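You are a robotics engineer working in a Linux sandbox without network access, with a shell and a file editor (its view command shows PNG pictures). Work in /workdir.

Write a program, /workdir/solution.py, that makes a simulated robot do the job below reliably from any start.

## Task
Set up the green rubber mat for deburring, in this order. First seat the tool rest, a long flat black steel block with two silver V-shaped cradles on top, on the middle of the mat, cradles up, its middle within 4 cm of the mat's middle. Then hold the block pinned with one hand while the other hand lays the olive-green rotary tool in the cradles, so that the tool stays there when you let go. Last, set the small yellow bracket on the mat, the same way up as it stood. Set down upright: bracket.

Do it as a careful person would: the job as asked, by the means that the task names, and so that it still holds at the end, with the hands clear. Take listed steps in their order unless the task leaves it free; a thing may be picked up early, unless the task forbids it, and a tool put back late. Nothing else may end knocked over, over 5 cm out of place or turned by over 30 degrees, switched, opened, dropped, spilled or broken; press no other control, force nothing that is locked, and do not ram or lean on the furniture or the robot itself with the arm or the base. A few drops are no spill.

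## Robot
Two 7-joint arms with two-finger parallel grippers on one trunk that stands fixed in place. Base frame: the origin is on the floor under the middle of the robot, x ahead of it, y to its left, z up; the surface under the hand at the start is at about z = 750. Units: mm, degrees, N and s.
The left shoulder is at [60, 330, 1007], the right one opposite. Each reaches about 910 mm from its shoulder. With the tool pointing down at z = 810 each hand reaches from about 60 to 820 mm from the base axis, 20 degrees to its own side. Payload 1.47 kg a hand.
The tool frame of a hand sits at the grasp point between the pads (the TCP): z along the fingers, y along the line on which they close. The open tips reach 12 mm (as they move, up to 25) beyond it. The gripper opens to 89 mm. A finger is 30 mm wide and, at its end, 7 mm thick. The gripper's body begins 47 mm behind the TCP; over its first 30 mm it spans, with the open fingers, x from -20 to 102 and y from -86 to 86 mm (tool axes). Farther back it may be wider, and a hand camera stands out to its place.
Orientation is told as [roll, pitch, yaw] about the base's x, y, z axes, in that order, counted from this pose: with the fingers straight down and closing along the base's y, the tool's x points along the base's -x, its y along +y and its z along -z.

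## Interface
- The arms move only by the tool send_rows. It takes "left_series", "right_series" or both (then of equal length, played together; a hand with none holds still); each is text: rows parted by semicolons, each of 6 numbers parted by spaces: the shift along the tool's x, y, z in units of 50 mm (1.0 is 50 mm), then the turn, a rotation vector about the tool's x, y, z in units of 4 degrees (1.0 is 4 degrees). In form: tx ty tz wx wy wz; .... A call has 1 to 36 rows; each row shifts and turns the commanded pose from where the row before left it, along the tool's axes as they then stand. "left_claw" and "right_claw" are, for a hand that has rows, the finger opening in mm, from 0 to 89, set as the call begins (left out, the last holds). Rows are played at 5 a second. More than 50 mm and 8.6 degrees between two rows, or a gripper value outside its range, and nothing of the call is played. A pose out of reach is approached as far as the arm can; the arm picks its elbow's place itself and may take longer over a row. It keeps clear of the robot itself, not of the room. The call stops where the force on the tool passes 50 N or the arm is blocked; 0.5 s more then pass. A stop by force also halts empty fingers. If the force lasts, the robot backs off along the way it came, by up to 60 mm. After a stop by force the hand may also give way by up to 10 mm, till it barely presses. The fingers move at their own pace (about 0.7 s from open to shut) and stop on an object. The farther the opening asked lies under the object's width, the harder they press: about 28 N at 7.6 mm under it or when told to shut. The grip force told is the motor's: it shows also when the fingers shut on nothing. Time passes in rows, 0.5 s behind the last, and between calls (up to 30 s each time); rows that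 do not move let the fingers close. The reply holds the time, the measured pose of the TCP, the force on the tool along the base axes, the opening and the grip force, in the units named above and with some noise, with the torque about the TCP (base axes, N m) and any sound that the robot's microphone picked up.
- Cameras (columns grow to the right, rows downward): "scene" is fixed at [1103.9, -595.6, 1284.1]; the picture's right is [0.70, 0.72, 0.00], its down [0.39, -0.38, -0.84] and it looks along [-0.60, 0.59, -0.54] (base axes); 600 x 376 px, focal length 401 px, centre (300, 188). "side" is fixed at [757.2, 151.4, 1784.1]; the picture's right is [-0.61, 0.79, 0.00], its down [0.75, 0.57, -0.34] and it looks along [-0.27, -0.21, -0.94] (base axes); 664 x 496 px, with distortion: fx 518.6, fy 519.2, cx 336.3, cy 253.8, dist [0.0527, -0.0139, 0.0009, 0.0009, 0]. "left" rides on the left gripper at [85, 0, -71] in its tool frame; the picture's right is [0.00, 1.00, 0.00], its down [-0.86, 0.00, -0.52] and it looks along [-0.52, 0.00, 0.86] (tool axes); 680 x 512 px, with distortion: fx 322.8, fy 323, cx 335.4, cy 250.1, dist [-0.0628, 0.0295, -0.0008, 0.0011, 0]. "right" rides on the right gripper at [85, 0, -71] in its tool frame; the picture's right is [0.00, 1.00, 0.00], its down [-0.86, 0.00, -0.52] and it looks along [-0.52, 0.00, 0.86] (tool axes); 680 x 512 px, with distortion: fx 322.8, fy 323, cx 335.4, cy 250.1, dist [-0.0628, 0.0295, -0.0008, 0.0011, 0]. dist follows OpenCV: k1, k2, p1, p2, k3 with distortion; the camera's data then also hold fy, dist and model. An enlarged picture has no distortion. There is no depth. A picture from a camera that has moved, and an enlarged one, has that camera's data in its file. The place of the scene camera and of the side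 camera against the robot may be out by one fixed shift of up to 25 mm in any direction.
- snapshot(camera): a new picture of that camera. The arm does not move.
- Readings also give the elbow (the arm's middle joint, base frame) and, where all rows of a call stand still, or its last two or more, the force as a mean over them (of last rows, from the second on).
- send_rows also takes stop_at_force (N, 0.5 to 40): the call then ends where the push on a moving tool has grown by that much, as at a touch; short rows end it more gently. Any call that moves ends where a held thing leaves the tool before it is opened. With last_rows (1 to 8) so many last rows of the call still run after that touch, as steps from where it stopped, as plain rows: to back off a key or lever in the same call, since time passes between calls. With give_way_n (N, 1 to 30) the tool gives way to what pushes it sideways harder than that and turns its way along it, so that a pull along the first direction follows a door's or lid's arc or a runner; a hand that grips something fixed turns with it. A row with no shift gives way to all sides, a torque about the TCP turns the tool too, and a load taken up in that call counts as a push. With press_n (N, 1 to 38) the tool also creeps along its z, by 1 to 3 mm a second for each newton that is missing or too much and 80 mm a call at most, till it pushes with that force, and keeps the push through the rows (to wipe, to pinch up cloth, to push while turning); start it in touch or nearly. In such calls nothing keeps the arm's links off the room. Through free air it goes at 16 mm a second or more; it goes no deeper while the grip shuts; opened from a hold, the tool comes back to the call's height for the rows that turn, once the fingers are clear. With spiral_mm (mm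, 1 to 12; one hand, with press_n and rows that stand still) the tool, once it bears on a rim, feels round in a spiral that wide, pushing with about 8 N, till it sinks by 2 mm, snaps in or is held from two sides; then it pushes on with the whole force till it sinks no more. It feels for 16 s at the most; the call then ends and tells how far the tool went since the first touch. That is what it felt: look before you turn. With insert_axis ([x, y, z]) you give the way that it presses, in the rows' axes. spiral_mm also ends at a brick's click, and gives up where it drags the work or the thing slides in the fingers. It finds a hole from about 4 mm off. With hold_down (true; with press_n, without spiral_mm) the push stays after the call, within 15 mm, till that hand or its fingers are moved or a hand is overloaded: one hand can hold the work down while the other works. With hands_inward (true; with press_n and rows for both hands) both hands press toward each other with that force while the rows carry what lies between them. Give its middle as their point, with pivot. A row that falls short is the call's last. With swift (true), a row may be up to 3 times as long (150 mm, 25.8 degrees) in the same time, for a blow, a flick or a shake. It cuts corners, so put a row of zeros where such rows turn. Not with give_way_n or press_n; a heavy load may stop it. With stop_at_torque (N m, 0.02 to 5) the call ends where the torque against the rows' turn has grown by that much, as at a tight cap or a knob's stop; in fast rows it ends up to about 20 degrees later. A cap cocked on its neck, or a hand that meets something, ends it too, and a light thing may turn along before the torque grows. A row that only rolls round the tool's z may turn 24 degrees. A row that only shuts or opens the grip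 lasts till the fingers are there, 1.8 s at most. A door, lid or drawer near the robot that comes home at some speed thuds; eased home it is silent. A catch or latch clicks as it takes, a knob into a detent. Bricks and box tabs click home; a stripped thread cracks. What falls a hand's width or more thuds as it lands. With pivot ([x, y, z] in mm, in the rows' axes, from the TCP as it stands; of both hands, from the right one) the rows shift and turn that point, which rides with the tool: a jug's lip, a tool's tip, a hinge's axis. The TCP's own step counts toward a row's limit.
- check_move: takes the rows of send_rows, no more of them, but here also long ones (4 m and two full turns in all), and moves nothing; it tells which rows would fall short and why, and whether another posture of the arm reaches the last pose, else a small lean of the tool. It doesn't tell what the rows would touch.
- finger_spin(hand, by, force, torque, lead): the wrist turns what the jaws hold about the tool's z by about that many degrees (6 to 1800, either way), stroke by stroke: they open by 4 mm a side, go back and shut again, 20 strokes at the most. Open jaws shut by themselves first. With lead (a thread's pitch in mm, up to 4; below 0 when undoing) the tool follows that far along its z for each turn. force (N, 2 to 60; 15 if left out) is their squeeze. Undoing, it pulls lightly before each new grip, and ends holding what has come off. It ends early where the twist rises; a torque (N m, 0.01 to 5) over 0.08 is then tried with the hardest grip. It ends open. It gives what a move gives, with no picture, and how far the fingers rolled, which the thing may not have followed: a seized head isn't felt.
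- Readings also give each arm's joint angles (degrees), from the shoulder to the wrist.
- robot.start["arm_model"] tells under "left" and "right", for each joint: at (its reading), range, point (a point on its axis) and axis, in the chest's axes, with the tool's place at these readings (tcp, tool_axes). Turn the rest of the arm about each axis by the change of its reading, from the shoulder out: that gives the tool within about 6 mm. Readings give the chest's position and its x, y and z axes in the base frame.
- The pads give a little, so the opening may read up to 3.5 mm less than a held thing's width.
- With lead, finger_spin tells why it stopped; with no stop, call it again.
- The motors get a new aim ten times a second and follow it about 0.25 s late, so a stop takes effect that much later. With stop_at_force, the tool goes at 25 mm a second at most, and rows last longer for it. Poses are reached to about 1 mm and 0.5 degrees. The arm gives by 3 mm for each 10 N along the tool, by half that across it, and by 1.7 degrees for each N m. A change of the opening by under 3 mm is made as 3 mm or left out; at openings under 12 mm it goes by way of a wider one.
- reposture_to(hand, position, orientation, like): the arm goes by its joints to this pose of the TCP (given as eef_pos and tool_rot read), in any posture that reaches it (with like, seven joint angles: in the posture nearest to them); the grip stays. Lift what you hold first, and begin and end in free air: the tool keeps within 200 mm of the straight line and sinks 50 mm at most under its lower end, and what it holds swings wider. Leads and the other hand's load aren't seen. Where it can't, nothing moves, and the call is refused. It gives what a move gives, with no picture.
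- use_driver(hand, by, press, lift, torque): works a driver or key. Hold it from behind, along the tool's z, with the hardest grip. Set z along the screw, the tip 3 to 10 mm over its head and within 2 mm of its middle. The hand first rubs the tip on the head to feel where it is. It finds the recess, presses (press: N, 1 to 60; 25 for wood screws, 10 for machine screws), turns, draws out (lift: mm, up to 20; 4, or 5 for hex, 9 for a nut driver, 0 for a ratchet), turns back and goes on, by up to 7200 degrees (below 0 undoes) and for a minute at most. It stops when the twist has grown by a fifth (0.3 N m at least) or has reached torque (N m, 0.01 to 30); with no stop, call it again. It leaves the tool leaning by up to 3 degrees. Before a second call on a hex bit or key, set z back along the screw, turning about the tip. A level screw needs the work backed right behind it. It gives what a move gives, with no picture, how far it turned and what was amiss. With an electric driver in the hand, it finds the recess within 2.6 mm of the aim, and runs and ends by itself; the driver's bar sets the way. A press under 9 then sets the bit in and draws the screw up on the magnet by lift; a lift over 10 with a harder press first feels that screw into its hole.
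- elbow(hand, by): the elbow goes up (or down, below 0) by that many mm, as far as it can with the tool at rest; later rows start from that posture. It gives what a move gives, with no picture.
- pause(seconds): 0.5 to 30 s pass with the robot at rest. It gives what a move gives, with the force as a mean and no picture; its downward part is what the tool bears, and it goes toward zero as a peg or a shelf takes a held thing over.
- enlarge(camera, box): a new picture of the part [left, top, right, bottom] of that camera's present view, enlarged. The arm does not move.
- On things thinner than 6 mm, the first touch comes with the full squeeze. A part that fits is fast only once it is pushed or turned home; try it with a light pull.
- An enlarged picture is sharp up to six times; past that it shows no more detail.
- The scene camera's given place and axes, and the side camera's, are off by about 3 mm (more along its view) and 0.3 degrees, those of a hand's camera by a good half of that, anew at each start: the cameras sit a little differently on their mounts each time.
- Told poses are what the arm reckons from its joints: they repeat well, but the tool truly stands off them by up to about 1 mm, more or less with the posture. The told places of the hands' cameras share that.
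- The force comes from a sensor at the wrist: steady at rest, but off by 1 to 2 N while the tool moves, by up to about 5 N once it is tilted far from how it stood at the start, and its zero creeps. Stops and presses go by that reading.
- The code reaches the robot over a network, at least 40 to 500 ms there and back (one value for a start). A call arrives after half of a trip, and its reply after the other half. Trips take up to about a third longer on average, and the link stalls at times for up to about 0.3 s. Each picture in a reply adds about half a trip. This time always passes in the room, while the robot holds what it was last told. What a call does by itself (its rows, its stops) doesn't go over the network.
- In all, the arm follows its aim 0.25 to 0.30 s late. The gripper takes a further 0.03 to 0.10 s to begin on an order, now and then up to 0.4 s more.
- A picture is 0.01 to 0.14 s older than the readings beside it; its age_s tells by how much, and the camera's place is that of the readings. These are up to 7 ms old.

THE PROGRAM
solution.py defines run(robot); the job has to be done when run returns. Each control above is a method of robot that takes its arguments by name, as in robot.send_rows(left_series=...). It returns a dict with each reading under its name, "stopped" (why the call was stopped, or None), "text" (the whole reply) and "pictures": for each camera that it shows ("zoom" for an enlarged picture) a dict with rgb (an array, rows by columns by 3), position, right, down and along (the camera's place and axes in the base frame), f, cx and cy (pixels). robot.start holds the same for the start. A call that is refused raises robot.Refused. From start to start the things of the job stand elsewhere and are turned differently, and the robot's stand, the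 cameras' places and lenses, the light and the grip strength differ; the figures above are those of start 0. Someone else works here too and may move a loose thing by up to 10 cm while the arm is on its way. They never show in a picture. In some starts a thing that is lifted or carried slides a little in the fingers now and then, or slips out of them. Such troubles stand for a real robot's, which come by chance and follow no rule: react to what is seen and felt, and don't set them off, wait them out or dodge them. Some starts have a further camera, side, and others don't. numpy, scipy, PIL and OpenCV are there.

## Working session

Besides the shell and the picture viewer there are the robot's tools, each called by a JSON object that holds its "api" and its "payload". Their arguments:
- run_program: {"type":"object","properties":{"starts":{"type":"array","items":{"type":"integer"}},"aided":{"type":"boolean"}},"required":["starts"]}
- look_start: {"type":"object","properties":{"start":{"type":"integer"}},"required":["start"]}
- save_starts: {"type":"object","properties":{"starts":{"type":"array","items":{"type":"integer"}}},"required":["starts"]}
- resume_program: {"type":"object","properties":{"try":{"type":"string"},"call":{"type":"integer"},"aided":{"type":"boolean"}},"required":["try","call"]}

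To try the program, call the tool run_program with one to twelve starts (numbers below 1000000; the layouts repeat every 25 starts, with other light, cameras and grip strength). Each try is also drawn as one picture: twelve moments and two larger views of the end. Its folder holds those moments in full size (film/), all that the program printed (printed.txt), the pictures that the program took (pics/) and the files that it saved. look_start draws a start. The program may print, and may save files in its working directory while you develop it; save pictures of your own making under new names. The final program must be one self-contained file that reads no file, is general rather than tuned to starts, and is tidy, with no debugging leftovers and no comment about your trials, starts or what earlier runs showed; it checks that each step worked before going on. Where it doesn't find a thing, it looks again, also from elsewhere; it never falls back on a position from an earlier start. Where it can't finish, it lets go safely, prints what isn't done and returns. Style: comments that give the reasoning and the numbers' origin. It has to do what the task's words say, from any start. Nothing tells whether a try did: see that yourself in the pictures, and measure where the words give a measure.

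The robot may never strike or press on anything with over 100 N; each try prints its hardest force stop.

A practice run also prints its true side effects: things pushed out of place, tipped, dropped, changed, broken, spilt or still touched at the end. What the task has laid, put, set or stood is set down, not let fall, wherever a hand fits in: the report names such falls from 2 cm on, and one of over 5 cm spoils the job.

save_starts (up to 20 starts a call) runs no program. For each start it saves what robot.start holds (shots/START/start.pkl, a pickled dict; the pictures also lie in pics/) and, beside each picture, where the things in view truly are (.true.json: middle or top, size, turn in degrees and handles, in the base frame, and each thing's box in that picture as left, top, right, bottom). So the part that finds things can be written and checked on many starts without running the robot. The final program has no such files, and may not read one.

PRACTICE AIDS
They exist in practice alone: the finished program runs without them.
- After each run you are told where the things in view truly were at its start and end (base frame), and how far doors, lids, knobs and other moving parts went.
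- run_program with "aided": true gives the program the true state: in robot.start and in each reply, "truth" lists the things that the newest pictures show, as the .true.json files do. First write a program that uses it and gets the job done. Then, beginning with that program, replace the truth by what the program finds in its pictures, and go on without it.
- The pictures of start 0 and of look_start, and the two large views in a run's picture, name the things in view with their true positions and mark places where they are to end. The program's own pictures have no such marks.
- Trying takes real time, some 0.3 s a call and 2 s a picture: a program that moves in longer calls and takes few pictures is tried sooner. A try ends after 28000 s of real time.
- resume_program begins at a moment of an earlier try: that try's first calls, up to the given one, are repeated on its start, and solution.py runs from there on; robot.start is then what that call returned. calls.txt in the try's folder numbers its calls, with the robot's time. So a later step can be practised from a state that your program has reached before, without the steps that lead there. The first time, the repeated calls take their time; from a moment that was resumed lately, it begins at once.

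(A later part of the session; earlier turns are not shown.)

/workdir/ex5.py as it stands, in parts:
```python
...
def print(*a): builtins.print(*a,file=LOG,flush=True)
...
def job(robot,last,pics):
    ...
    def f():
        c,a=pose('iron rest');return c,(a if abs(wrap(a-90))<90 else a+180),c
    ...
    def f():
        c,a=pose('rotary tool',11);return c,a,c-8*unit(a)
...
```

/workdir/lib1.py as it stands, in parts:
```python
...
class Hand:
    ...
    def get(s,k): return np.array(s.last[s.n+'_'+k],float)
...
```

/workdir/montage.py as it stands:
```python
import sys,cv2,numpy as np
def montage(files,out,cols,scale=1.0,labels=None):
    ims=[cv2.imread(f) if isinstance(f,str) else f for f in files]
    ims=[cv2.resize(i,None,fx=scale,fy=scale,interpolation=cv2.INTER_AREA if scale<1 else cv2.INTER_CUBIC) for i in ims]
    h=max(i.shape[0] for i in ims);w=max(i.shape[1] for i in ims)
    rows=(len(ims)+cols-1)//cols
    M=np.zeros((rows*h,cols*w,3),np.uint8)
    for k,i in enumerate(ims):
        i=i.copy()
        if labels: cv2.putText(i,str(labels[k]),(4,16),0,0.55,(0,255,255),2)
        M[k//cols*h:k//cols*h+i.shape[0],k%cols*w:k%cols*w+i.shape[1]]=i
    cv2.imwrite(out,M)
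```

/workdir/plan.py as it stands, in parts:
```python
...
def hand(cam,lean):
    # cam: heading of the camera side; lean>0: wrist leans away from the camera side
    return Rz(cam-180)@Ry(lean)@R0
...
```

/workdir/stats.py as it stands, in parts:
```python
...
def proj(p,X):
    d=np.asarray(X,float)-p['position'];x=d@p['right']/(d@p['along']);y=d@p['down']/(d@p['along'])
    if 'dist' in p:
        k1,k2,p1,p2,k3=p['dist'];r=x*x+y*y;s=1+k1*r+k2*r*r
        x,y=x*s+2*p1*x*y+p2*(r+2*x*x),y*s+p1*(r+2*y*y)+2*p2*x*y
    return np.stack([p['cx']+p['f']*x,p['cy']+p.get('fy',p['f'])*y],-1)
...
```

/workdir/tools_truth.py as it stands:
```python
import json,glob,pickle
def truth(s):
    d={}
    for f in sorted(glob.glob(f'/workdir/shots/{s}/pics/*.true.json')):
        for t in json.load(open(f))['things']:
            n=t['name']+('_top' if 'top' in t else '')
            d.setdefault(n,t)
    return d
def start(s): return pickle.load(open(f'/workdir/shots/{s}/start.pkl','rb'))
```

View /workdir/v/a.png

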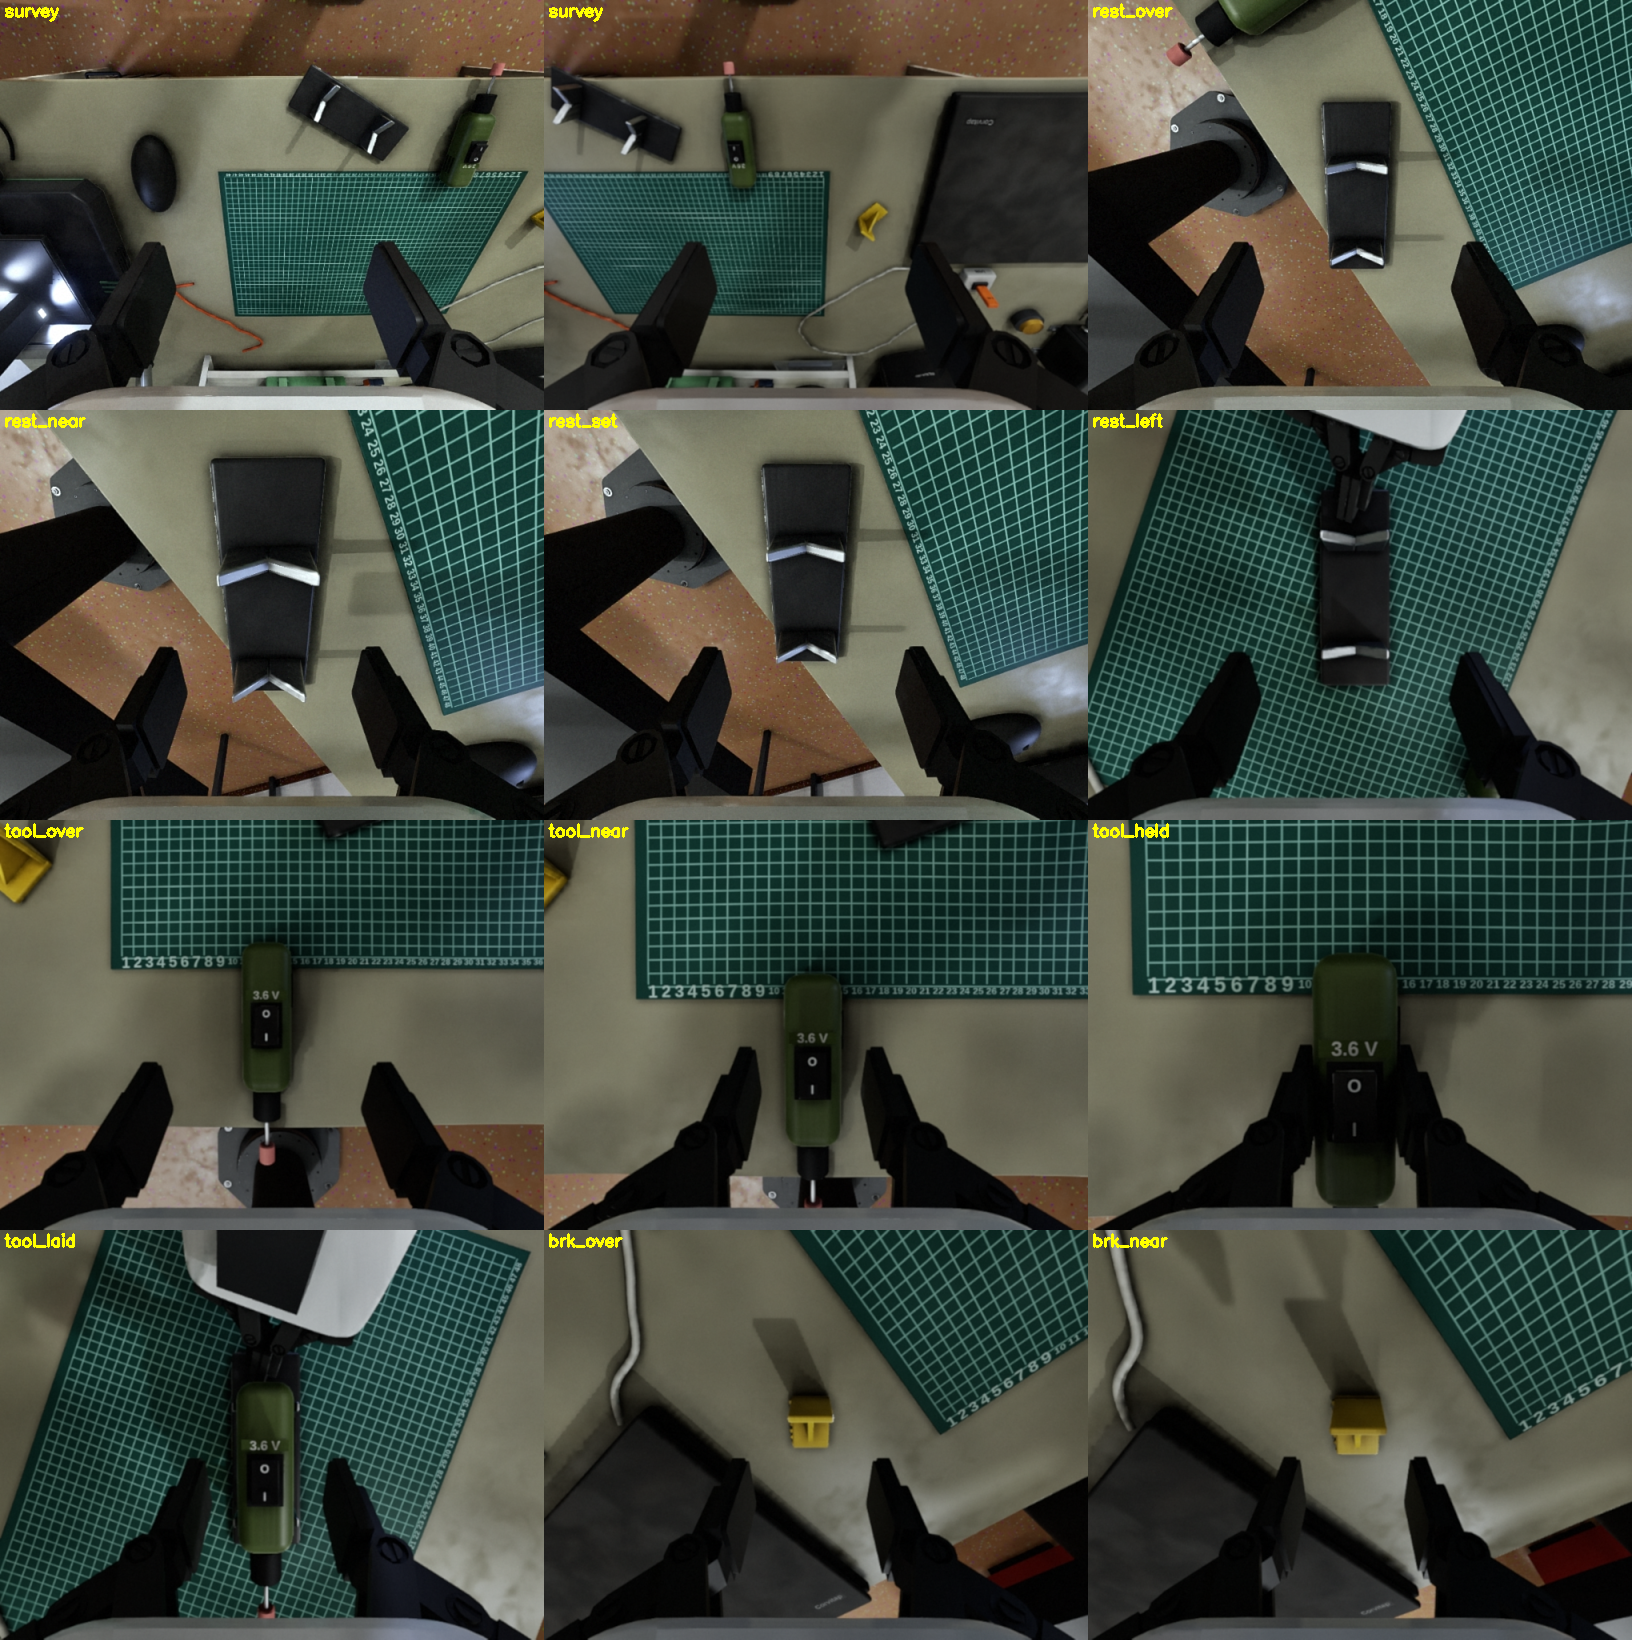

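```bash
cd /workdir; for s in 0 12 21; do echo == $s; grep -E "MOVED|STOP|_held|_gripped|_down|grip t|down " runs/008_start$s/log.txt | cut -c1-130; done; ls runs/008_start0; python3 -c "
from tools_truth import *
import numpy as np
for s in range(25):
    d=truth(s);m=np.array(d['green craft mat']['centre']);f=lambda n:((np.array(d[n]['centre'])-m)[:2].astype(int).tolist(),int(d[n]['yaw']))
    print(s,m[:2],np.array(truth(s+25)['green craft mat']['centre'])[:2] if s<15 else '',f('iron rest'),f('rough bracket'))
"
```

```text
== 0
rest grip t 17.3 60.1
   rest_held t 18.3 [-0.5  0.1 -2.6] tilt 1 yaw 90 [764.0, 814.0] w 60.1 28.4 Fz -4.3
   rest_held t 21.2 [-1.1  0.6 -2.9] tilt 0 yaw 90 [764.0, 813.0] w 60.1 27.9 Fz -5.7
   rest_held t 26.6 [-0.5  0.1 -1.9] tilt 0 yaw 90 [764.0, 813.0] w 60.1 27.6 Fz -4.9
down 1.621428571428737
tool grip t 52.3 [460.5  90.2 781.7] [   0.    29.9 -179.9] F [-0.8  0.3  0.4] T [-0.  -0.1 -0. ] w 35.9 27.8 J [ 55.4  15.4 -26.9
   tool_gripped t 52.3 [-2.5  0.2 12.7] tilt 1 yaw 90 [750.0, 788.0] w 35.9 27.8 Fz 0.4
   tool_held t 53.7 [-2.5  0.3 12.8] tilt 1 yaw 90 [765.0, 804.0] w 35.9 27.7 Fz -1.8
   tool_held t 55.5 [-2.4  0.7 13.1] tilt 2 yaw 90 [765.0, 804.0] w 35.9 27.7 Fz -2.5
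   tool_held t 58.4 [-3.5 -0.5 17.9] tilt 4 yaw 90 [756.0, 802.0] w 35.9 28.4 Fz -2.2
   tool_held t 60.8 [-2.8  0.  17.5] tilt 4 yaw 90 [799.0, 844.0] w 35.9 27.7 Fz -2.3
down 830.7
   tool_down t 63.1 [-2.5  0.1 17.7] tilt 4 yaw 90 [791.0, 836.0] w 35.9 27.5 Fz -0.8
brk grip t 83.1 30.0
   brk_gripped t 83.1 [5.7 0.4 5.5] tilt 0 yaw -180 [750.0, 792.0] w 30.0 27.9 Fz 0.0
   brk_held t 84.5 [ 5.8 -0.2  5.6] tilt 0 yaw -180 [763.0, 805.0] w 30.0 27.9 Fz -0.6
   brk_held t 86.2 [5.9 2.  4.7] tilt 0 yaw 180 [763.0, 806.0] w 30.0 21.3 Fz -0.4
   brk_held t 88.2 [5.8 0.3 5.3] tilt 0 yaw -180 [764.0, 806.0] w 30.0 27.9 Fz -0.1
down 778.5
== 12
rest grip t 15.0 59.9
   rest_held t 15.9 [-0.6 -0.1 -2.3] tilt 0 yaw 90 [766.0, 814.0] w 59.9 28.4 Fz -4.5
   STOP right row 5 (right hand): the held thing left the tool; the comma
   rest_held t 17.7 [ 23.4 -34.1  10. ] tilt 1 yaw 89 [750.0, 801.0] w 0.0 21.5 Fz -0.1
rest grip t 28.9 59.9
   rest_held t 29.9 [-0.3 -0.4 -2.7] tilt 2 yaw 91 [763.0, 816.0] w 59.9 28.0 Fz -5.1
   rest_held t 32.0 [ 0.3 -0.4 -2. ] tilt 2 yaw 90 [763.0, 815.0] w 59.9 27.5 Fz -5.1
   rest_held t 37.6 [ 0.6  0.2 -2.3] tilt 2 yaw 90 [763.0, 815.0] w 59.9 27.9 Fz -5.3
down 0.7214285714287598
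tool grip t 65.5 [461.2 -59.7 782.8] [  -0.2   30.2 -180. ] F [ 0.  -0.4 -0.2] T [-0.  0.  0.] w 36.1 28.1 J [ 84.7  31.8 -38.1 12
   tool_gripped t 65.5 [-3.2  0.3 13.8] tilt 1 yaw 90 [750.0, 788.0] w 36.1 28.1 Fz -0.2
   tool_held t 66.5 [-3.4  0.1 13.4] tilt 1 yaw 90 [764.0, 802.0] w 36.1 28.0 Fz -2.9
   tool_held t 68.2 [-4.   0.6 13.9] tilt 1 yaw 90 [765.0, 803.0] w 36.1 27.6 Fz -2.9
   tool_held t 71.0 [-3.3 -0.1 16.7] tilt 3 yaw 90 [758.0, 802.0] w 36.1 27.9 Fz -2.3
   tool_held t 73.2 [-3.5 -0.5 17.3] tilt 3 yaw 90 [800.0, 844.0] w 36.1 27.8 Fz -2.7
down 830.0
   tool_down t 75.1 [-3.5 -0.1 17. ] tilt 3 yaw 90 [791.0, 835.0] w 36.1 27.8 Fz -0.9
brk grip t 92.7 30.0
   brk_gripped t 92.7 [5.9 0.6 4.6] tilt 0 yaw -180 [750.0, 792.0] w 30.0 27.3 Fz 0.2
   brk_held t 93.8 [5.5 0.2 4.1] tilt 0 yaw -180 [765.0, 807.0] w 30.0 27.5 Fz -0.2
   brk_held t 95.4 [6.2 1.2 4.2] tilt 0 yaw 180 [764.0, 806.0] w 30.0 27.8 Fz -0.3
   brk_held t 97.1 [5.5 0.9 4.4] tilt 0 yaw 180 [765.0, 807.0] w 30.0 28.0 Fz -0.3
down 777.5
== 21
rest grip t 15.2 60.1
   rest_held t 16.0 [-0.6 -0.6 12.4] tilt 0 yaw 90 [750.0, 798.0] w 60.1 0.0 Fz 0.0
   STOP right row 1 (right hand): the held thing left the tool; the comma
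   rest_held t 16.8 [-3.1 -5.4 11.4] tilt 0 yaw 90 [750.0, 798.0] w 0.0 22.7 Fz -0.1
rest grip t 27.7 60.1
   rest_held t 28.5 [-0.3 -1.1 12.4] tilt 0 yaw 90 [750.0, 798.0] w 60.1 0.0 Fz 0.6
   STOP right row 1 (right hand): the held thing left the tool; the comma
   rest_held t 29.2 [-3.4 -6.6 10.8] tilt 0 yaw 90 [750.0, 798.0] w 0.0 22.7 Fz 0.2
rest grip t 40.1 60.1
   rest_held t 40.9 [-0.5  1.  -3.6] tilt 0 yaw 90 [763.0, 813.0] w 60.1 27.9 Fz -5.1
   STOP right row 7 (right hand): the held thing left the tool; the comma
   rest_held t 43.0 [-17.8 -53.6  11.2] tilt 2 yaw 87 [750.0, 802.0] w 0.0 21.7 Fz 0.3
rest grip t 53.5 60.1
   rest_held t 54.3 [ 0.8 -0.2 -4.1] tilt 2 yaw 90 [763.0, 814.0] w 60.1 27.5 Fz -5.5
   rest_held t 56.2 [ 1.2 -0.3 -2.2] tilt 2 yaw 90 [765.0, 816.0] w 60.1 27.3 Fz -5.5
   rest_held t 60.5 [ 1.  -0.3 -1.8] tilt 2 yaw 90 [765.0, 815.0] w 60.1 27.2 Fz -5.2
down 1.0214285714287143
tool grip t 85.0 [510.7  39.8 782.4] [   0.2   30.1 -179.9] F [0.  0.8 0.8] T [-0.   0.2  0.1] w 36.0 28.0 J [ 87.5  34.9 -45.4 13
   tool_gripped t 85.0 [-1.7 -0.2 13.4] tilt 1 yaw 90 [750.0, 788.0] w 36.0 28.0 Fz 0.8
   tool_held t 86.0 [-1.9 -0.7 13.9] tilt 1 yaw 90 [764.0, 803.0] w 36.0 28.3 Fz -2.1
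   tool_held t 87.3 [-1.9 -1.2 13.2] tilt 1 yaw 90 [764.0, 803.0] w 36.0 28.7 Fz -1.9
   tool_held t 89.9 [-2.6 -0.6 13.9] tilt 1 yaw 90 [763.0, 802.0] w 36.0 27.9 Fz -2.3
   tool_held t 91.8 [-2.3 -0.1 13.5] tilt 1 yaw 90 [807.0, 846.0] w 36.0 27.8 Fz -2.2
down 825.1
   tool_down t 93.8 [-2.6 -0.3 13.1] tilt 1 yaw 90 [792.0, 831.0] w 36.0 28.2 Fz 0.0
brk grip t 110.1 30.0
   brk_gripped t 110.1 [-6.3 -0.2  6. ] tilt 0 yaw 0 [750.0, 792.0] w 30.0 27.7 Fz 0.4
   brk_held t 111.1 [-6.5  0.2  6. ] tilt 0 yaw 0 [762.0, 804.0] w 30.0 27.9 Fz -0.1
   brk_held t 112.5 [-6.   0.2  6.3] tilt 0 yaw 0 [763.0, 805.0] w 30.0 28.0 Fz 0.0
   brk_held t 113.9 [-6.2 -0.2  6.5] tilt 0 yaw 0 [763.0, 806.0] w 30.0 27.7 Fz -0.2
down 778.8
calls.txt
film
film.png
log.txt
pics
pics.pkl
printed.txt
solution.py
0 [695. -28.] [695. -28.] ([-250, -148], 5) ([-28, 308], 9)
1 [595. -78.] [595. -78.] ([-279, -54], 171) ([-107, 309], 175)
2 [695. -78.] [695. -78.] ([-223, -14], -5) ([-230, 171], 19)
3 [ 595. -128.] [ 595. -128.] ([-249, -141], 0) ([-265, 334], 105)
4 [545. -28.] [545. -28.] ([-258, -93], 170) ([-286, 290], 31)
5 [ 645. -178.] [ 645. -178.] ([-245, -122], 0) ([-58, 309], -16)
6 [ 595. -128.] [ 595. -128.] ([-260, -82], -18) ([-44, 347], -1)
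7 [545. -78.] [545. -78.] ([-238, -197], -4) ([-285, 189], -167)
8 [595. -78.] [595. -78.] ([-259, -41], 159) ([-71, 330], 7)
9 [ 745. -128.] [ 745. -128.] ([-248, -100], -168) ([-284, 176], 75)
10 [645. -28.] [645. -28.] ([-259, -199], 157) ([-178, 358], -160)
11 [595.  22.] [595.  22.] ([-255, -34], -19) ([-163, 305], -99)
12 [ 695. -178.] [ 695. -178.] ([-259, -172], 32) ([-15, 336], 15)
13 [595. -28.] [595. -28.] ([-273, -120], 15) ([-62, 297], 126)
14 [695. -28.] [695. -28.] ([-246, -164], -8) ([-239, 203], -167)
15 [645. -78.]  ([-264, -136], -173) ([-71, 364], 6)
16 [595. -78.]  ([-264, -92], -30) ([-72, 322], 47)
17 [ 695. -178.]  ([-274, -97], -7) ([-105, 346], 143)
18 [595.  22.]  ([-245, -122], 0) ([-217, 318], 40)
19 [ 645. -128.]  ([-260, -53], 15) ([-275, 195], 161)
20 [745. -78.]  ([-266, -46], -3) ([-215, 263], -175)
21 [745. -78.]  ([-270, -55], -29) ([-102, 326], 139)
22 [645. -78.]  ([-243, -80], 12) ([-280, 188], -80)
23 [ 595. -178.]  ([-252, -183], 8) ([-150, 346], 31)
24 [ 695. -178.]  ([-292, -104], 4) ([-234, 218], -36)
```

```bash
cd /workdir; cat > c1.py <<'E'
import pickle,cv2,numpy as np
from montage import montage
ims=[];lab=[]
for s in (0,4,12):
    P=pickle.load(open(f'runs/008_start{s}/pics.pkl','rb'))
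    D={}
    for t,p in P: D[t]=p
    for t in ('rest_near','rest_left','tool_down'):
        rgb=cv2.GaussianBlur(D[t]['rgb'].astype(np.float32),(0,0),1.0)
        l=np.log(rgb+4);r=l[...,0]-l[...,1];b=l[...,2]-l[...,1]
        f=np.stack([128+b*200,128-(r+b)*0,128+r*200],-1).clip(0,255).astype(np.uint8)
        g=(255*(D[t]['rgb'][...,::-1]/255.)**.6).astype(np.uint8)
        ims+=[g[:,140:540],f[:,140:540]];lab+=[f'{s} {t}','']
montage(ims,'v/a.png',6,0.7,lab)
E
python3 c1.py
```

```text
(no output)
```

View /workdir/v/a.png

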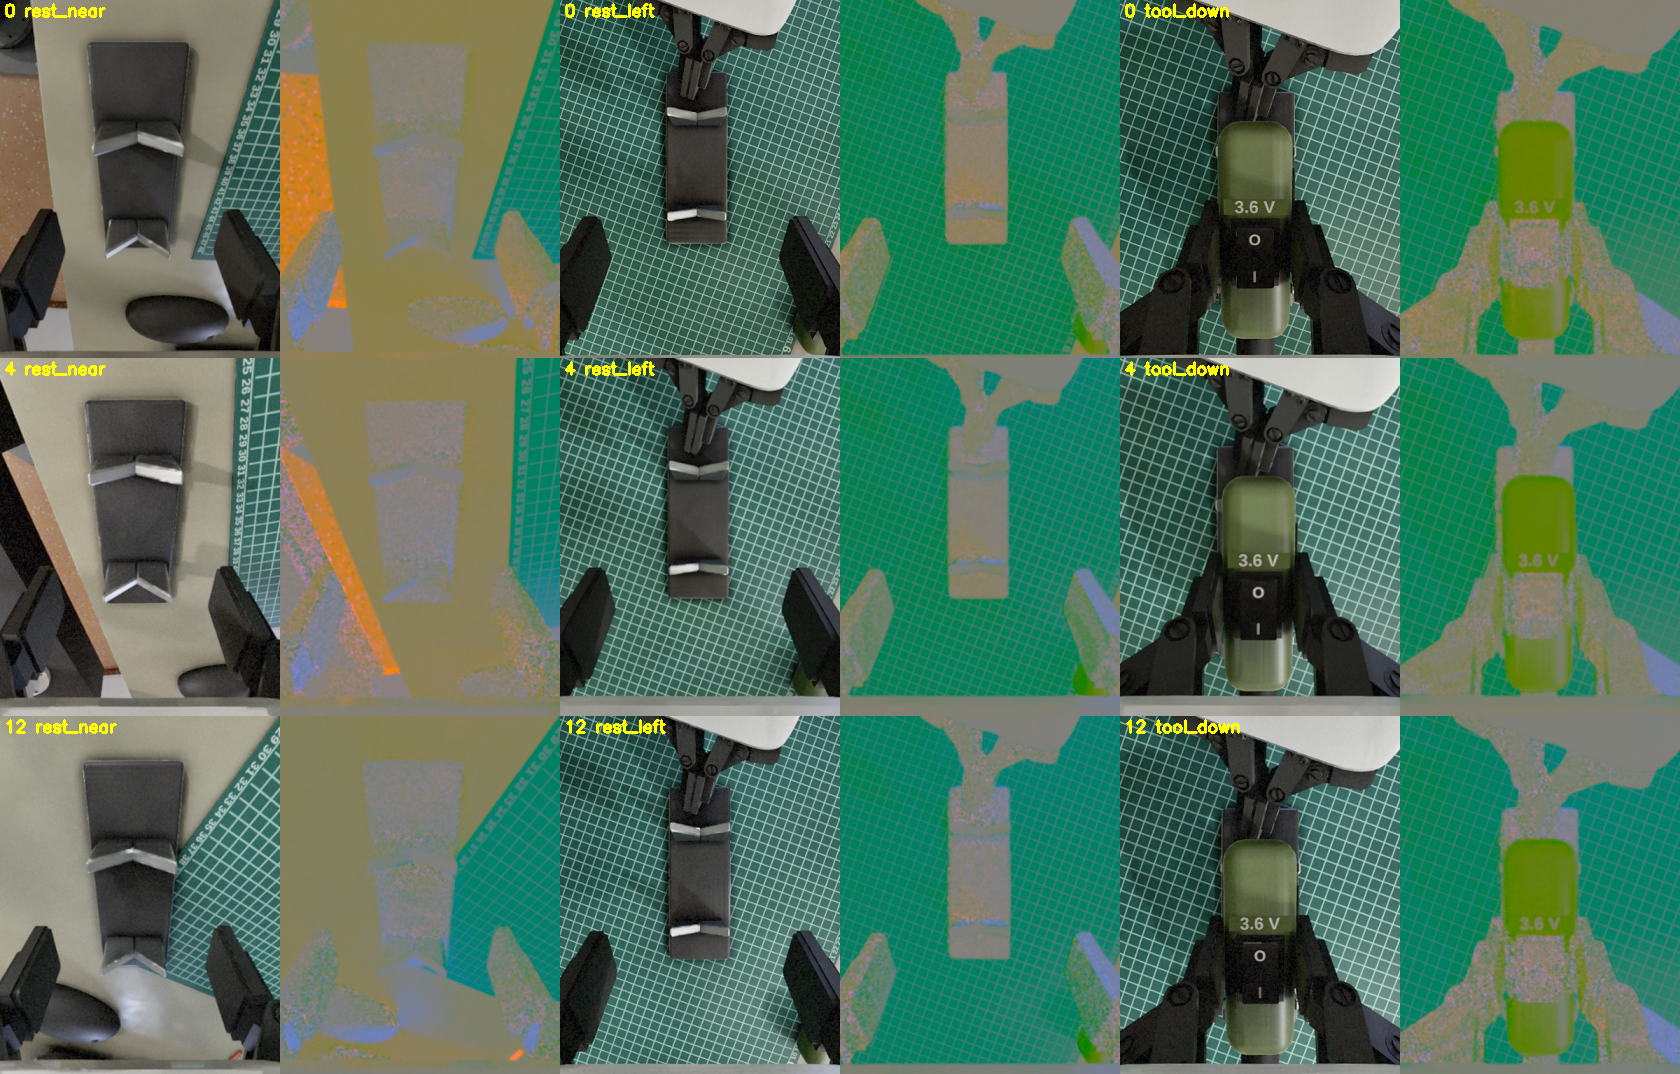

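```bash
mkdir -p /workdir/src; cd /workdir; cat > src/a_geom.py <<'E'
from collections import namedtuple
from itertools import product

import cv2
import numpy as np
from scipy.optimize import minimize
from scipy.spatial import ConvexHull, cKDTree
from scipy.spatial.transform import Rotation

# ---------------------------------------------------------------------------------- geometry
# Lengths are in mm, angles in degrees. A pose, of a thing or of a hand, is the array
# [x, y, z, heading, tilt]: its own x axis points along `heading` and rises by `tilt`.
# A hand's own frame has x toward its camera and z from the fingertips to the wrist.

BENCH_Z = 750.0                     # given with the task
MAT_Z = 752.0                       # the mat is 2 mm thick
TOOL_AXES = np.diag([1, -1, -1])    # from a hand's own frame to the robot's tool frame


def wrap(angle, middle=0):
    """The same direction, as an angle within 180 degrees of `middle`."""
    return (angle - middle + 180) % 360 - 180 + middle


def axes(pose):
    heading, tilt = np.radians(pose[3:5])
    ch, sh, ct, st = np.cos(heading), np.sin(heading), np.cos(tilt), np.sin(tilt)
    return np.array([[ch * ct, -sh, -ch * st], [sh * ct, ch, -sh * st], [st, 0, ct]])


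def place(points, pose):
    """Points of a body's own frame, in the base frame."""
    return np.asarray(points, float) @ axes(pose).T + pose[:3]


def local(points, pose):
    """Points of the base frame, in a body's own frame."""
    return (np.asarray(points, float) - pose[:3]) @ axes(pose)


def moved(pose, ahead=0, left=0, up=0):
    """The pose, shifted level along and across its heading, and straight up."""
    return np.r_[place([ahead, left, up], np.r_[pose[:4], 0]), pose[3:]]


def box(x, y, z):
    return np.array(list(product(x, y, z)), float)


def prism(profile, y):
    """A convex outline in the x-z plane, drawn out along y."""
    return np.array([(x, side, z) for x, z in profile for side in y], float)


def rounded_box(half_sizes, radius):
    angles = np.radians(np.arange(0, 91, 22.5))
    octant = [(np.cos(a) * np.cos(b), np.sin(a) * np.cos(b), np.sin(b)) for a in angles for b in angles]
    corner = np.array(half_sizes) - radius + radius * np.unique(np.round(octant, 6), axis=0)
    return np.vstack([corner * signs for signs in product((-1, 1), repeat=3)])


def rod(x, radius):
    """A cylinder round the x axis."""
    angles = np.radians(np.arange(0, 360, 30))
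    return np.array([(end, radius * np.cos(a), radius * np.sin(a)) for end in x for a in angles])


def skin(solids, spacing=5):
    """Points all over the surfaces of convex solids, to measure clearances between."""
    points = []
    for solid in solids:
        for a, b, c in solid[ConvexHull(solid).simplices]:
            n = int(max(np.linalg.norm([a - b, b - c, c - a], axis=1)) / spacing) + 1
            points += [a + (i * (b - a) + j * (c - a)) / n for i in range(n + 1) for j in range(n + 1 - i)]
    points = np.array(points)
    return points[np.unique(np.round(points / spacing), axis=0, return_index=True)[1]]


class Thing:
    """A thing's shape as coloured convex solids, listed so that later ones hide earlier ones."""

    def __init__(self, name, footprint, middle_height, lying_z, parts):
        self.name, self.footprint, self.parts = name, footprint, parts
        self.middle_height = middle_height      # of its main colour, over the bench
        self.lying_z = lying_z                  # of its origin when it stands on the bench or mat
        self.colour = parts[0][0]
        self.solids = [solid for _, solid in parts]
        self.skin = skin(self.solids)


# The sizes below were measured in close pictures from the hand cameras.

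MAT = Thing("mat", (370, 500), 2, BENCH_Z, [("teal", box((-185, 185), (-250, 250), (0, 2)))])

# The rest: a 170 x 60 x 8 plate; x points to its long free end. Each cradle is 6 thick and
# 50 wide, and its V runs from 28 high in the notch to 48 at the tips.
CRADLES = (-50, 35)
REST = Thing("tool rest", (170, 60), 10, BENCH_Z + 1, [
    ("black", box((-85, 85), (-30, 30), (0, 8))),
    *[("steel", np.vstack([box((x - 3, x + 3), [0], (8, 28)), box((x - 3, x + 3), [y], (8, 46))]))
      for x in CRADLES for y in (-24, 24)],
    *[("silver", np.vstack([box((x - 3, x + 3), [0], (26, 29)), box((x - 3, x + 3), [y], (44, 47))]))
      for x in CRADLES for y in (-24, 24)]])

# The rotary tool: the origin is the middle of its 110 x 36 x 36 body, x points to its rear.
# Collar, spindle and stone stand out in front; the rocker switch is on top.
SWITCH = box((-21, 9), (-10, 10), (17, 24))
TOOL = Thing("rotary tool", (110, 36), 22, BENCH_Z + 19, [
    ("olive", rounded_box((55, 18, 18), 10)),
    ("black", rod((-80, -57), 10)),
    ("any", rod((-116, -80), 5)),
    ("black", SWITCH)])

# The bracket: a 45 x 30 foot, a 42 high upright at -x, and a thin gusset between the two.
BRACKET = Thing("bracket", (45, 30), 15, BENCH_Z + 1, [
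    ("yellow", box((-22.5, 22.5), (-15, 15), (0, 5))),
    ("yellow", box((-22.5, -17.5), (-15, 15), (0, 42))),
    ("yellow", prism([(15, 5), (-17.5, 5), (-17.5, 37)], (-2, 2)))])


def tip_length(opening):
    """How far the fingertips reach beyond the TCP; measured by touching the bench."""
    return np.interp(opening, [0, 30, 45, 60, 75, 89], [24, 24.6, 23.1, 20.8, 16.7, 12])


def hand_solids(opening):
    """A hand in its own frame, from the task's figures and from pictures of the other hand."""
    inner, tip = opening / 2, -tip_length(opening)
    pad = np.vstack([box((-15.5, 15.5), (inner, inner + 7), [tip]),
                     box((-15.5, 15.5), (inner, inner + 13), (tip + 8, tip + 44))])
    link = np.vstack([box((-12, 12), (inner, inner + 14), [tip + 36]),
                      box((-12, 12), (inner / 2, inner * 0.8 + 52), (48, 70))])
    return [pad, pad * (1, -1, 1), link, link * (1, -1, 1),
            np.vstack([box((-25, 25), (-52, 52), [45]), box((-37, 37), (-52, 52), (80, 155))]),  # body
            box((-56, -30), (-18, 18), (80, 120)),      # plug at its back
            box((35, 108), (-18, 18), (66, 125)),       # camera and its arm
            box((-40, 40), (-40, 40), (155, 290))]      # wrist
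E
cat > src/b_vision.py <<'E'


# ------------------------------------------------------------------------------------ vision

def ramp(value, no, yes):
    """Evidence that runs from -1 where `value` is at `no` to +1 where it is at `yes`."""
    return np.clip(2 * (value - no) / (yes - no) - 1, -1, 1)


def every(*evidence):
    return np.minimum.reduce(evidence)


def log_colours(rgb):
    """Redness, blueness and brightness as logarithms, which a shadow or a tint only shifts."""
    red, green, blue = cv2.split(np.log(cv2.GaussianBlur(rgb.astype(np.float32), (0, 0), 0.9) + 4))
    return np.dstack([red - green, blue - green, green])


class View:
    """One picture, freed of distortion, as maps of evidence for each colour of the job."""

    def __init__(self, picture):
        lens = np.array([[picture["f"], 0, picture["cx"]],
                         [0, picture.get("fy", picture["f"]), picture["cy"]], [0, 0, 1]])
        rgb, dist = picture["rgb"], np.array(picture.get("dist", np.zeros(5)), float)
        self.eye = np.array(picture["position"], float)
        self.matrix = lens @ np.array([picture[k] for k in ("right", "down", "along")])
        self.colours = log_colours(cv2.undistort(rgb, lens, dist))
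        self.seen = (cv2.undistort(np.full(rgb.shape[:2], 255, np.uint8), lens, dist) > 250).astype(np.uint8)
        self.evidence = {}

    def pixels(self, points):
        """Where points show; those not clearly in front of the lens are left out."""
        rays = (points - self.eye) @ self.matrix.T
        rays = rays[rays[:, 2] > 10]
        return rays[:, :2] / rays[:, 2:]

    def paint(self, canvas, points, value, corner=(0, 0)):
        """Fill the outline of a convex solid, to a sixteenth of a pixel."""
        pixels = self.pixels(points) - corner
        if len(pixels) > 2:
            cv2.fillConvexPoly(canvas, cv2.convexHull(np.round(pixels * 16).astype(np.int32)), value, shift=4)

    def outline(self, solids, pose, margin):
        mask = np.zeros_like(self.seen)
        for solid in solids:
            self.paint(mask, place(solid, pose), 1)
        return cv2.dilate(mask, np.ones((2 * margin + 1,) * 2, np.uint8))

    def hide(self, solids, pose, margin=5):
        """What these solids cover counts neither for nor against anything."""
        self.seen[self.outline(solids, pose, margin) > 0] = 0

    def plan(self, image, z, cell):
        """An image as a map of the level z: row i, column j is at x = i cells, y = j cells - 700."""
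        to_pixel = self.matrix @ np.array([[0, cell, 0], [cell, 0, -700], [0, 0, z]] - np.outer(self.eye, [0, 0, 1]))
        j, i = np.meshgrid(np.arange(1400 // cell, dtype=np.float32), np.arange(1100 // cell, dtype=np.float32))
        u, v, depth = (row[0] * j + row[1] * i + row[2] for row in to_pixel.astype(np.float32))
        depth[depth < 10] = np.nan
        return cv2.remap(image.astype(np.float32), np.nan_to_num(u / depth, nan=-9),
                         np.nan_to_num(v / depth, nan=-9), cv2.INTER_LINEAR)

    def bench_colour(self):
        """The commonest colour that could be the pale bench: this camera's tint and gain."""
        red, blue, bright = pool = self.colours[self.seen > 0].T
        pool = pool[:, (abs(red - 0.06) < 0.18) & (abs(blue + 0.23) < 0.2) & (bright > np.log(50))]
        colour = np.array([0.06, -0.23, np.log(120)])
        for spread in (0.3, 0.12, 0.06, 0.06):
            near = np.hypot(*(pool[:2].T - colour[:2]).T) < spread
            if near.sum() > 500:
                colour = np.median(pool[:, near], axis=1)
        return colour

    def classify(self, bench):
        """Colours are told against the bench's. Each ramp spans the gap between the values seen
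        on the thing and on its nearest neighbour in colour."""
        red, blue, bright = cv2.split((self.colours - bench).astype(np.float32))
        teal = every(ramp(red, -0.17, -0.33), ramp(blue, -0.2, -0.05), ramp(blue + red, 0.1, -0.05))
        olive = every(ramp(blue + red, -0.12, -0.36), ramp(blue, -0.03, -0.17), ramp(red, 0.05, -0.05))
        yellow = every(ramp(blue, -0.4, -0.8), ramp(red, -0.15, -0.05), ramp(red + blue / 2, 0.1, -0.1))
        plain = -np.maximum.reduce([teal, olive, yellow, ramp(red, 0.2, 0.4)])
        # Steel is bluer than the bench, while a shadow keeps the bench's tint.
        black = every(ramp(bright - 2 * np.clip(blue, 0, 0.2), -0.6, -1.1), plain)
        steel = every(np.maximum(black, ramp(blue, 0.06, 0.16)), plain)
        silver = every(ramp(bright, -1.1, -0.4), steel)
        self.evidence = dict(teal=teal, olive=olive, yellow=yellow, black=black, steel=steel,
                             silver=silver, any=np.zeros_like(teal))

    def candidates(self, thing, count):
        """Rough poses: where a level patch of the thing's size and colour has none of it around."""
        cell = 5 if thing is MAT else 2
        plan = self.plan(self.evidence[thing.colour] * self.seen, BENCH_Z + thing.middle_height, cell)
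        half = int(np.hypot(*thing.footprint) / 2 + 20) // cell
        y, x = np.meshgrid(*[np.arange(-half, half + 1) * cell] * 2)
        headings, scores = np.arange(0, 180, 10), []
        for a in np.radians(headings):
            out = np.maximum(abs(x * np.cos(a) + y * np.sin(a)) - thing.footprint[0] / 2,
                             abs(y * np.cos(a) - x * np.sin(a)) - thing.footprint[1] / 2)
            inside, ring = out < 0, (out > 4) & (out < 18)
            scores.append(cv2.filter2D(plan, -1, inside / inside.sum() - 0.6 * ring / ring.sum(),
                                       borderType=cv2.BORDER_CONSTANT))
        best, turn = np.max(scores, axis=0), np.argmax(scores, axis=0)
        for _ in range(count):
            i, j = np.unravel_index(best.argmax(), best.shape)
            if best[i, j] > 0.3:
                yield np.array([i * cell, j * cell - 700, thing.lying_z, headings[turn[i, j]], 0.0])
            cv2.circle(best, (int(j), int(i)), half, 0, -1)

    def fit(self, thing, pose, free=(0, 1, 3), reach=6):
        """Shift the free parts of the pose till the drawn thing covers the most evidence.
        Gives that pose and the evidence covered."""
        pixels = self.pixels(place(np.vstack(thing.solids), pose))
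        if len(pixels) == 0:
            return pose, 0
        margin = 20 + 0.15 * np.ptp(pixels, axis=0).max()
        size = self.seen.shape[::-1]
        left, top = np.clip(pixels.min(axis=0) - margin, 0, size).astype(int)
        right, bottom = np.clip(pixels.max(axis=0) + margin, 0, size).astype(int)
        if right <= left or bottom <= top:
            return pose, 0
        window = np.s_[top:bottom, left:right]
        names = sorted({colour for colour, _ in thing.parts})
        maps = [self.evidence[name][window] * self.seen[window] for name in names]

        def loss(values):
            trial = pose.copy()
            trial[list(free)] = values
            labels = np.zeros(maps[0].shape, np.uint8)
            for colour, solid in thing.parts:
                self.paint(labels, place(solid, trial), names.index(colour) + 1, (left, top))
            return -sum(float(evidence[labels == k + 1].sum()) for k, evidence in enumerate(maps))

        pose = np.array(pose, float)
        for step in (reach, 2):     # the second, small simplex frees a search that stalled
            first = pose[list(free)]
            result = minimize(loss, first, method="Nelder-Mead", options=dict(
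                initial_simplex=np.vstack([first, first + step * np.eye(len(free))]), xatol=0.15, fatol=np.inf))
            pose[list(free)] = result.x
        return pose, -result.fun

    def rate(self, thing, pose):
        """How much of the thing is in sight, and how well that part matches (1 at best)."""
        labels = np.zeros_like(self.seen)
        for k, (_, solid) in enumerate(thing.parts):
            self.paint(labels, place(solid, pose), k + 1)
        main = [k + 1 for k, (colour, _) in enumerate(thing.parts) if colour == thing.colour]
        inside = np.isin(labels, main) & (self.seen > 0)
        ring = (self.outline(thing.solids, pose, 9) > self.outline(thing.solids, pose, 3)) & (self.seen > 0)
        pixels = np.round(self.pixels(place(thing.skin, pose))).astype(int)
        pixels = pixels[((pixels >= 0) & (pixels < self.seen.shape[::-1])).all(axis=1)]
        in_sight = self.seen[pixels[:, 1], pixels[:, 0]].sum() / len(thing.skin)
        if inside.sum() < 100 or ring.sum() < 50:
            return 0, 0, 0
        evidence = self.evidence[thing.colour]
        return in_sight, evidence[inside].mean(), evidence[ring].mean()
E
cat > dev.py <<'E'
import pickle,glob,time,numpy as np,cv2
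exec(open('/workdir/src/a_geom.py').read());exec(open('/workdir/src/b_vision.py').read())
from montage import montage
np.set_printoptions(suppress=True,precision=1,linewidth=150)
def tpose(T,thing):
    n={'mat':'green craft mat','tool rest':'iron rest','rotary tool':'rotary tool','bracket':'rough bracket'}[thing.name]
    t=[t for t in T if t['name']==n and 'centre' in t]
    if not t: return None
    t=t[0];c=t['centre']
    if thing is MAT: return np.array([c[0],c[1],750,t['yaw']+(90 if t['size'][0]>400 else 0),0.])
    if thing is REST: return np.array([c[0],c[1],c[2]-24,t['yaw']+90,0.])
    if thing is TOOL: return moved(np.array([*c,t['yaw']+90,0.]),11)
    return np.array([c[0],c[1],c[2]-21,t['yaw'],0.])
def hpose(h): return np.array([*h[0],h[1][2]+180,h[1][1]])
def draw(v,rgb,items):
    im=(255*(rgb[...,::-1]/255.)**.7).astype(np.uint8).copy()
    for solids,pose,col in items:
        for s in solids:
            px=v.pixels(place(s,pose))
            if len(px)>2: cv2.polylines(im,[cv2.convexHull(np.round(px*16).astype(np.int32))],True,col,1,cv2.LINE_AA,4)
    return im
def und(p):
    lens = np.array([[p["f"], 0, p["cx"]],[0, p.get("fy", p["f"]), p["cy"]], [0, 0, 1]])
    return cv2.undistort(p['rgb'],lens,np.array(p.get('dist',np.zeros(5)),float))
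E
cat > c2.py <<'E'
from dev import *
ims=[];lab=[]
for s in (0,4,12,21):
    P=pickle.load(open(f'runs/008_start{s}/pics.pkl','rb'))
    D={}
    for t,p in P: D[t]=p
    for t,p in D.items():
        v=View(p);v.hide(hand_solids(p['hand'][2]),hpose(p['hand']))
        if t in ('survey','rest_near','tool_near','brk_near','end'): print(s,t,v.bench_colour().round(2).tolist())
        if s==4 and t in ('survey','rest_near','rest_left','tool_near','tool_down','brk_near','pin_far','rest_held','brk_held'):
            it=[(hand_solids(p['hand'][2]),hpose(p['hand']),(0,0,255))]+[(th.solids,tpose(p['truth'],th),(0,255,255)) for th in (MAT,REST,TOOL,BRACKET) if tpose(p['truth'],th) is not None]
            if t in('rest_left','tool_down'): it.append((hand_solids(0),np.array([548.7,-98.5,788.6,-90,-30]),(255,0,255)))
            ims.append(draw(v,und(p),it));lab.append(t)
montage(ims,'v/a.png',3,0.8,lab)
print([len(t.skin) for t in (MAT,REST,TOOL,BRACKET)],len(skin(hand_solids(50))))
E
time python3 c2.py
```

```text
0 survey [0.07999999821186066, -0.2800000011920929, 4.71999979019165]
0 rest_near [0.05000000074505806, -0.25, 4.519999980926514]
0 tool_near [0.07000000029802322, -0.27000001072883606, 4.71999979019165]
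0 brk_near [0.07999999821186066, -0.2800000011920929, 4.679999828338623]
0 end [0.07000000029802322, -0.2800000011920929, 4.699999809265137]
4 survey [0.03999999910593033, -0.25, 4.78000020980835]
4 rest_near [0.05999999865889549, -0.20999999344348907, 4.769999980926514]
4 tool_near [0.03999999910593033, -0.23999999463558197, 4.78000020980835]
4 brk_near [0.05000000074505806, -0.23999999463558197, 4.730000019073486]
4 end [0.03999999910593033, -0.23999999463558197, 4.880000114440918]
12 survey [0.03999999910593033, -0.23000000417232513, 4.730000019073486]
12 rest_near [0.019999999552965164, -0.18000000715255737, 4.769999980926514]
12 tool_near [0.03999999910593033, -0.20999999344348907, 4.730000019073486]
12 brk_near [0.03999999910593033, -0.23000000417232513, 4.539999961853027]
12 end [0.03999999910593033, -0.2199999988079071, 4.739999771118164]
21 survey [0.019999999552965164, -0.20000000298023224, 4.610000133514404]
21 rest_near [-0.009999999776482582, -0.17000000178813934, 4.940000057220459]
21 tool_near [0.009999999776482582, -0.18000000715255737, 4.690000057220459]
21 brk_near [0.019999999552965164, -0.1899999976158142, 4.599999904632568]
21 end [0.019999999552965164, -0.20000000298023224, 4.599999904632568]
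[7575, 1322, 944, 196] 5865
real	0m4.335s
user	0m4.180s
sys	0m0.706s
```

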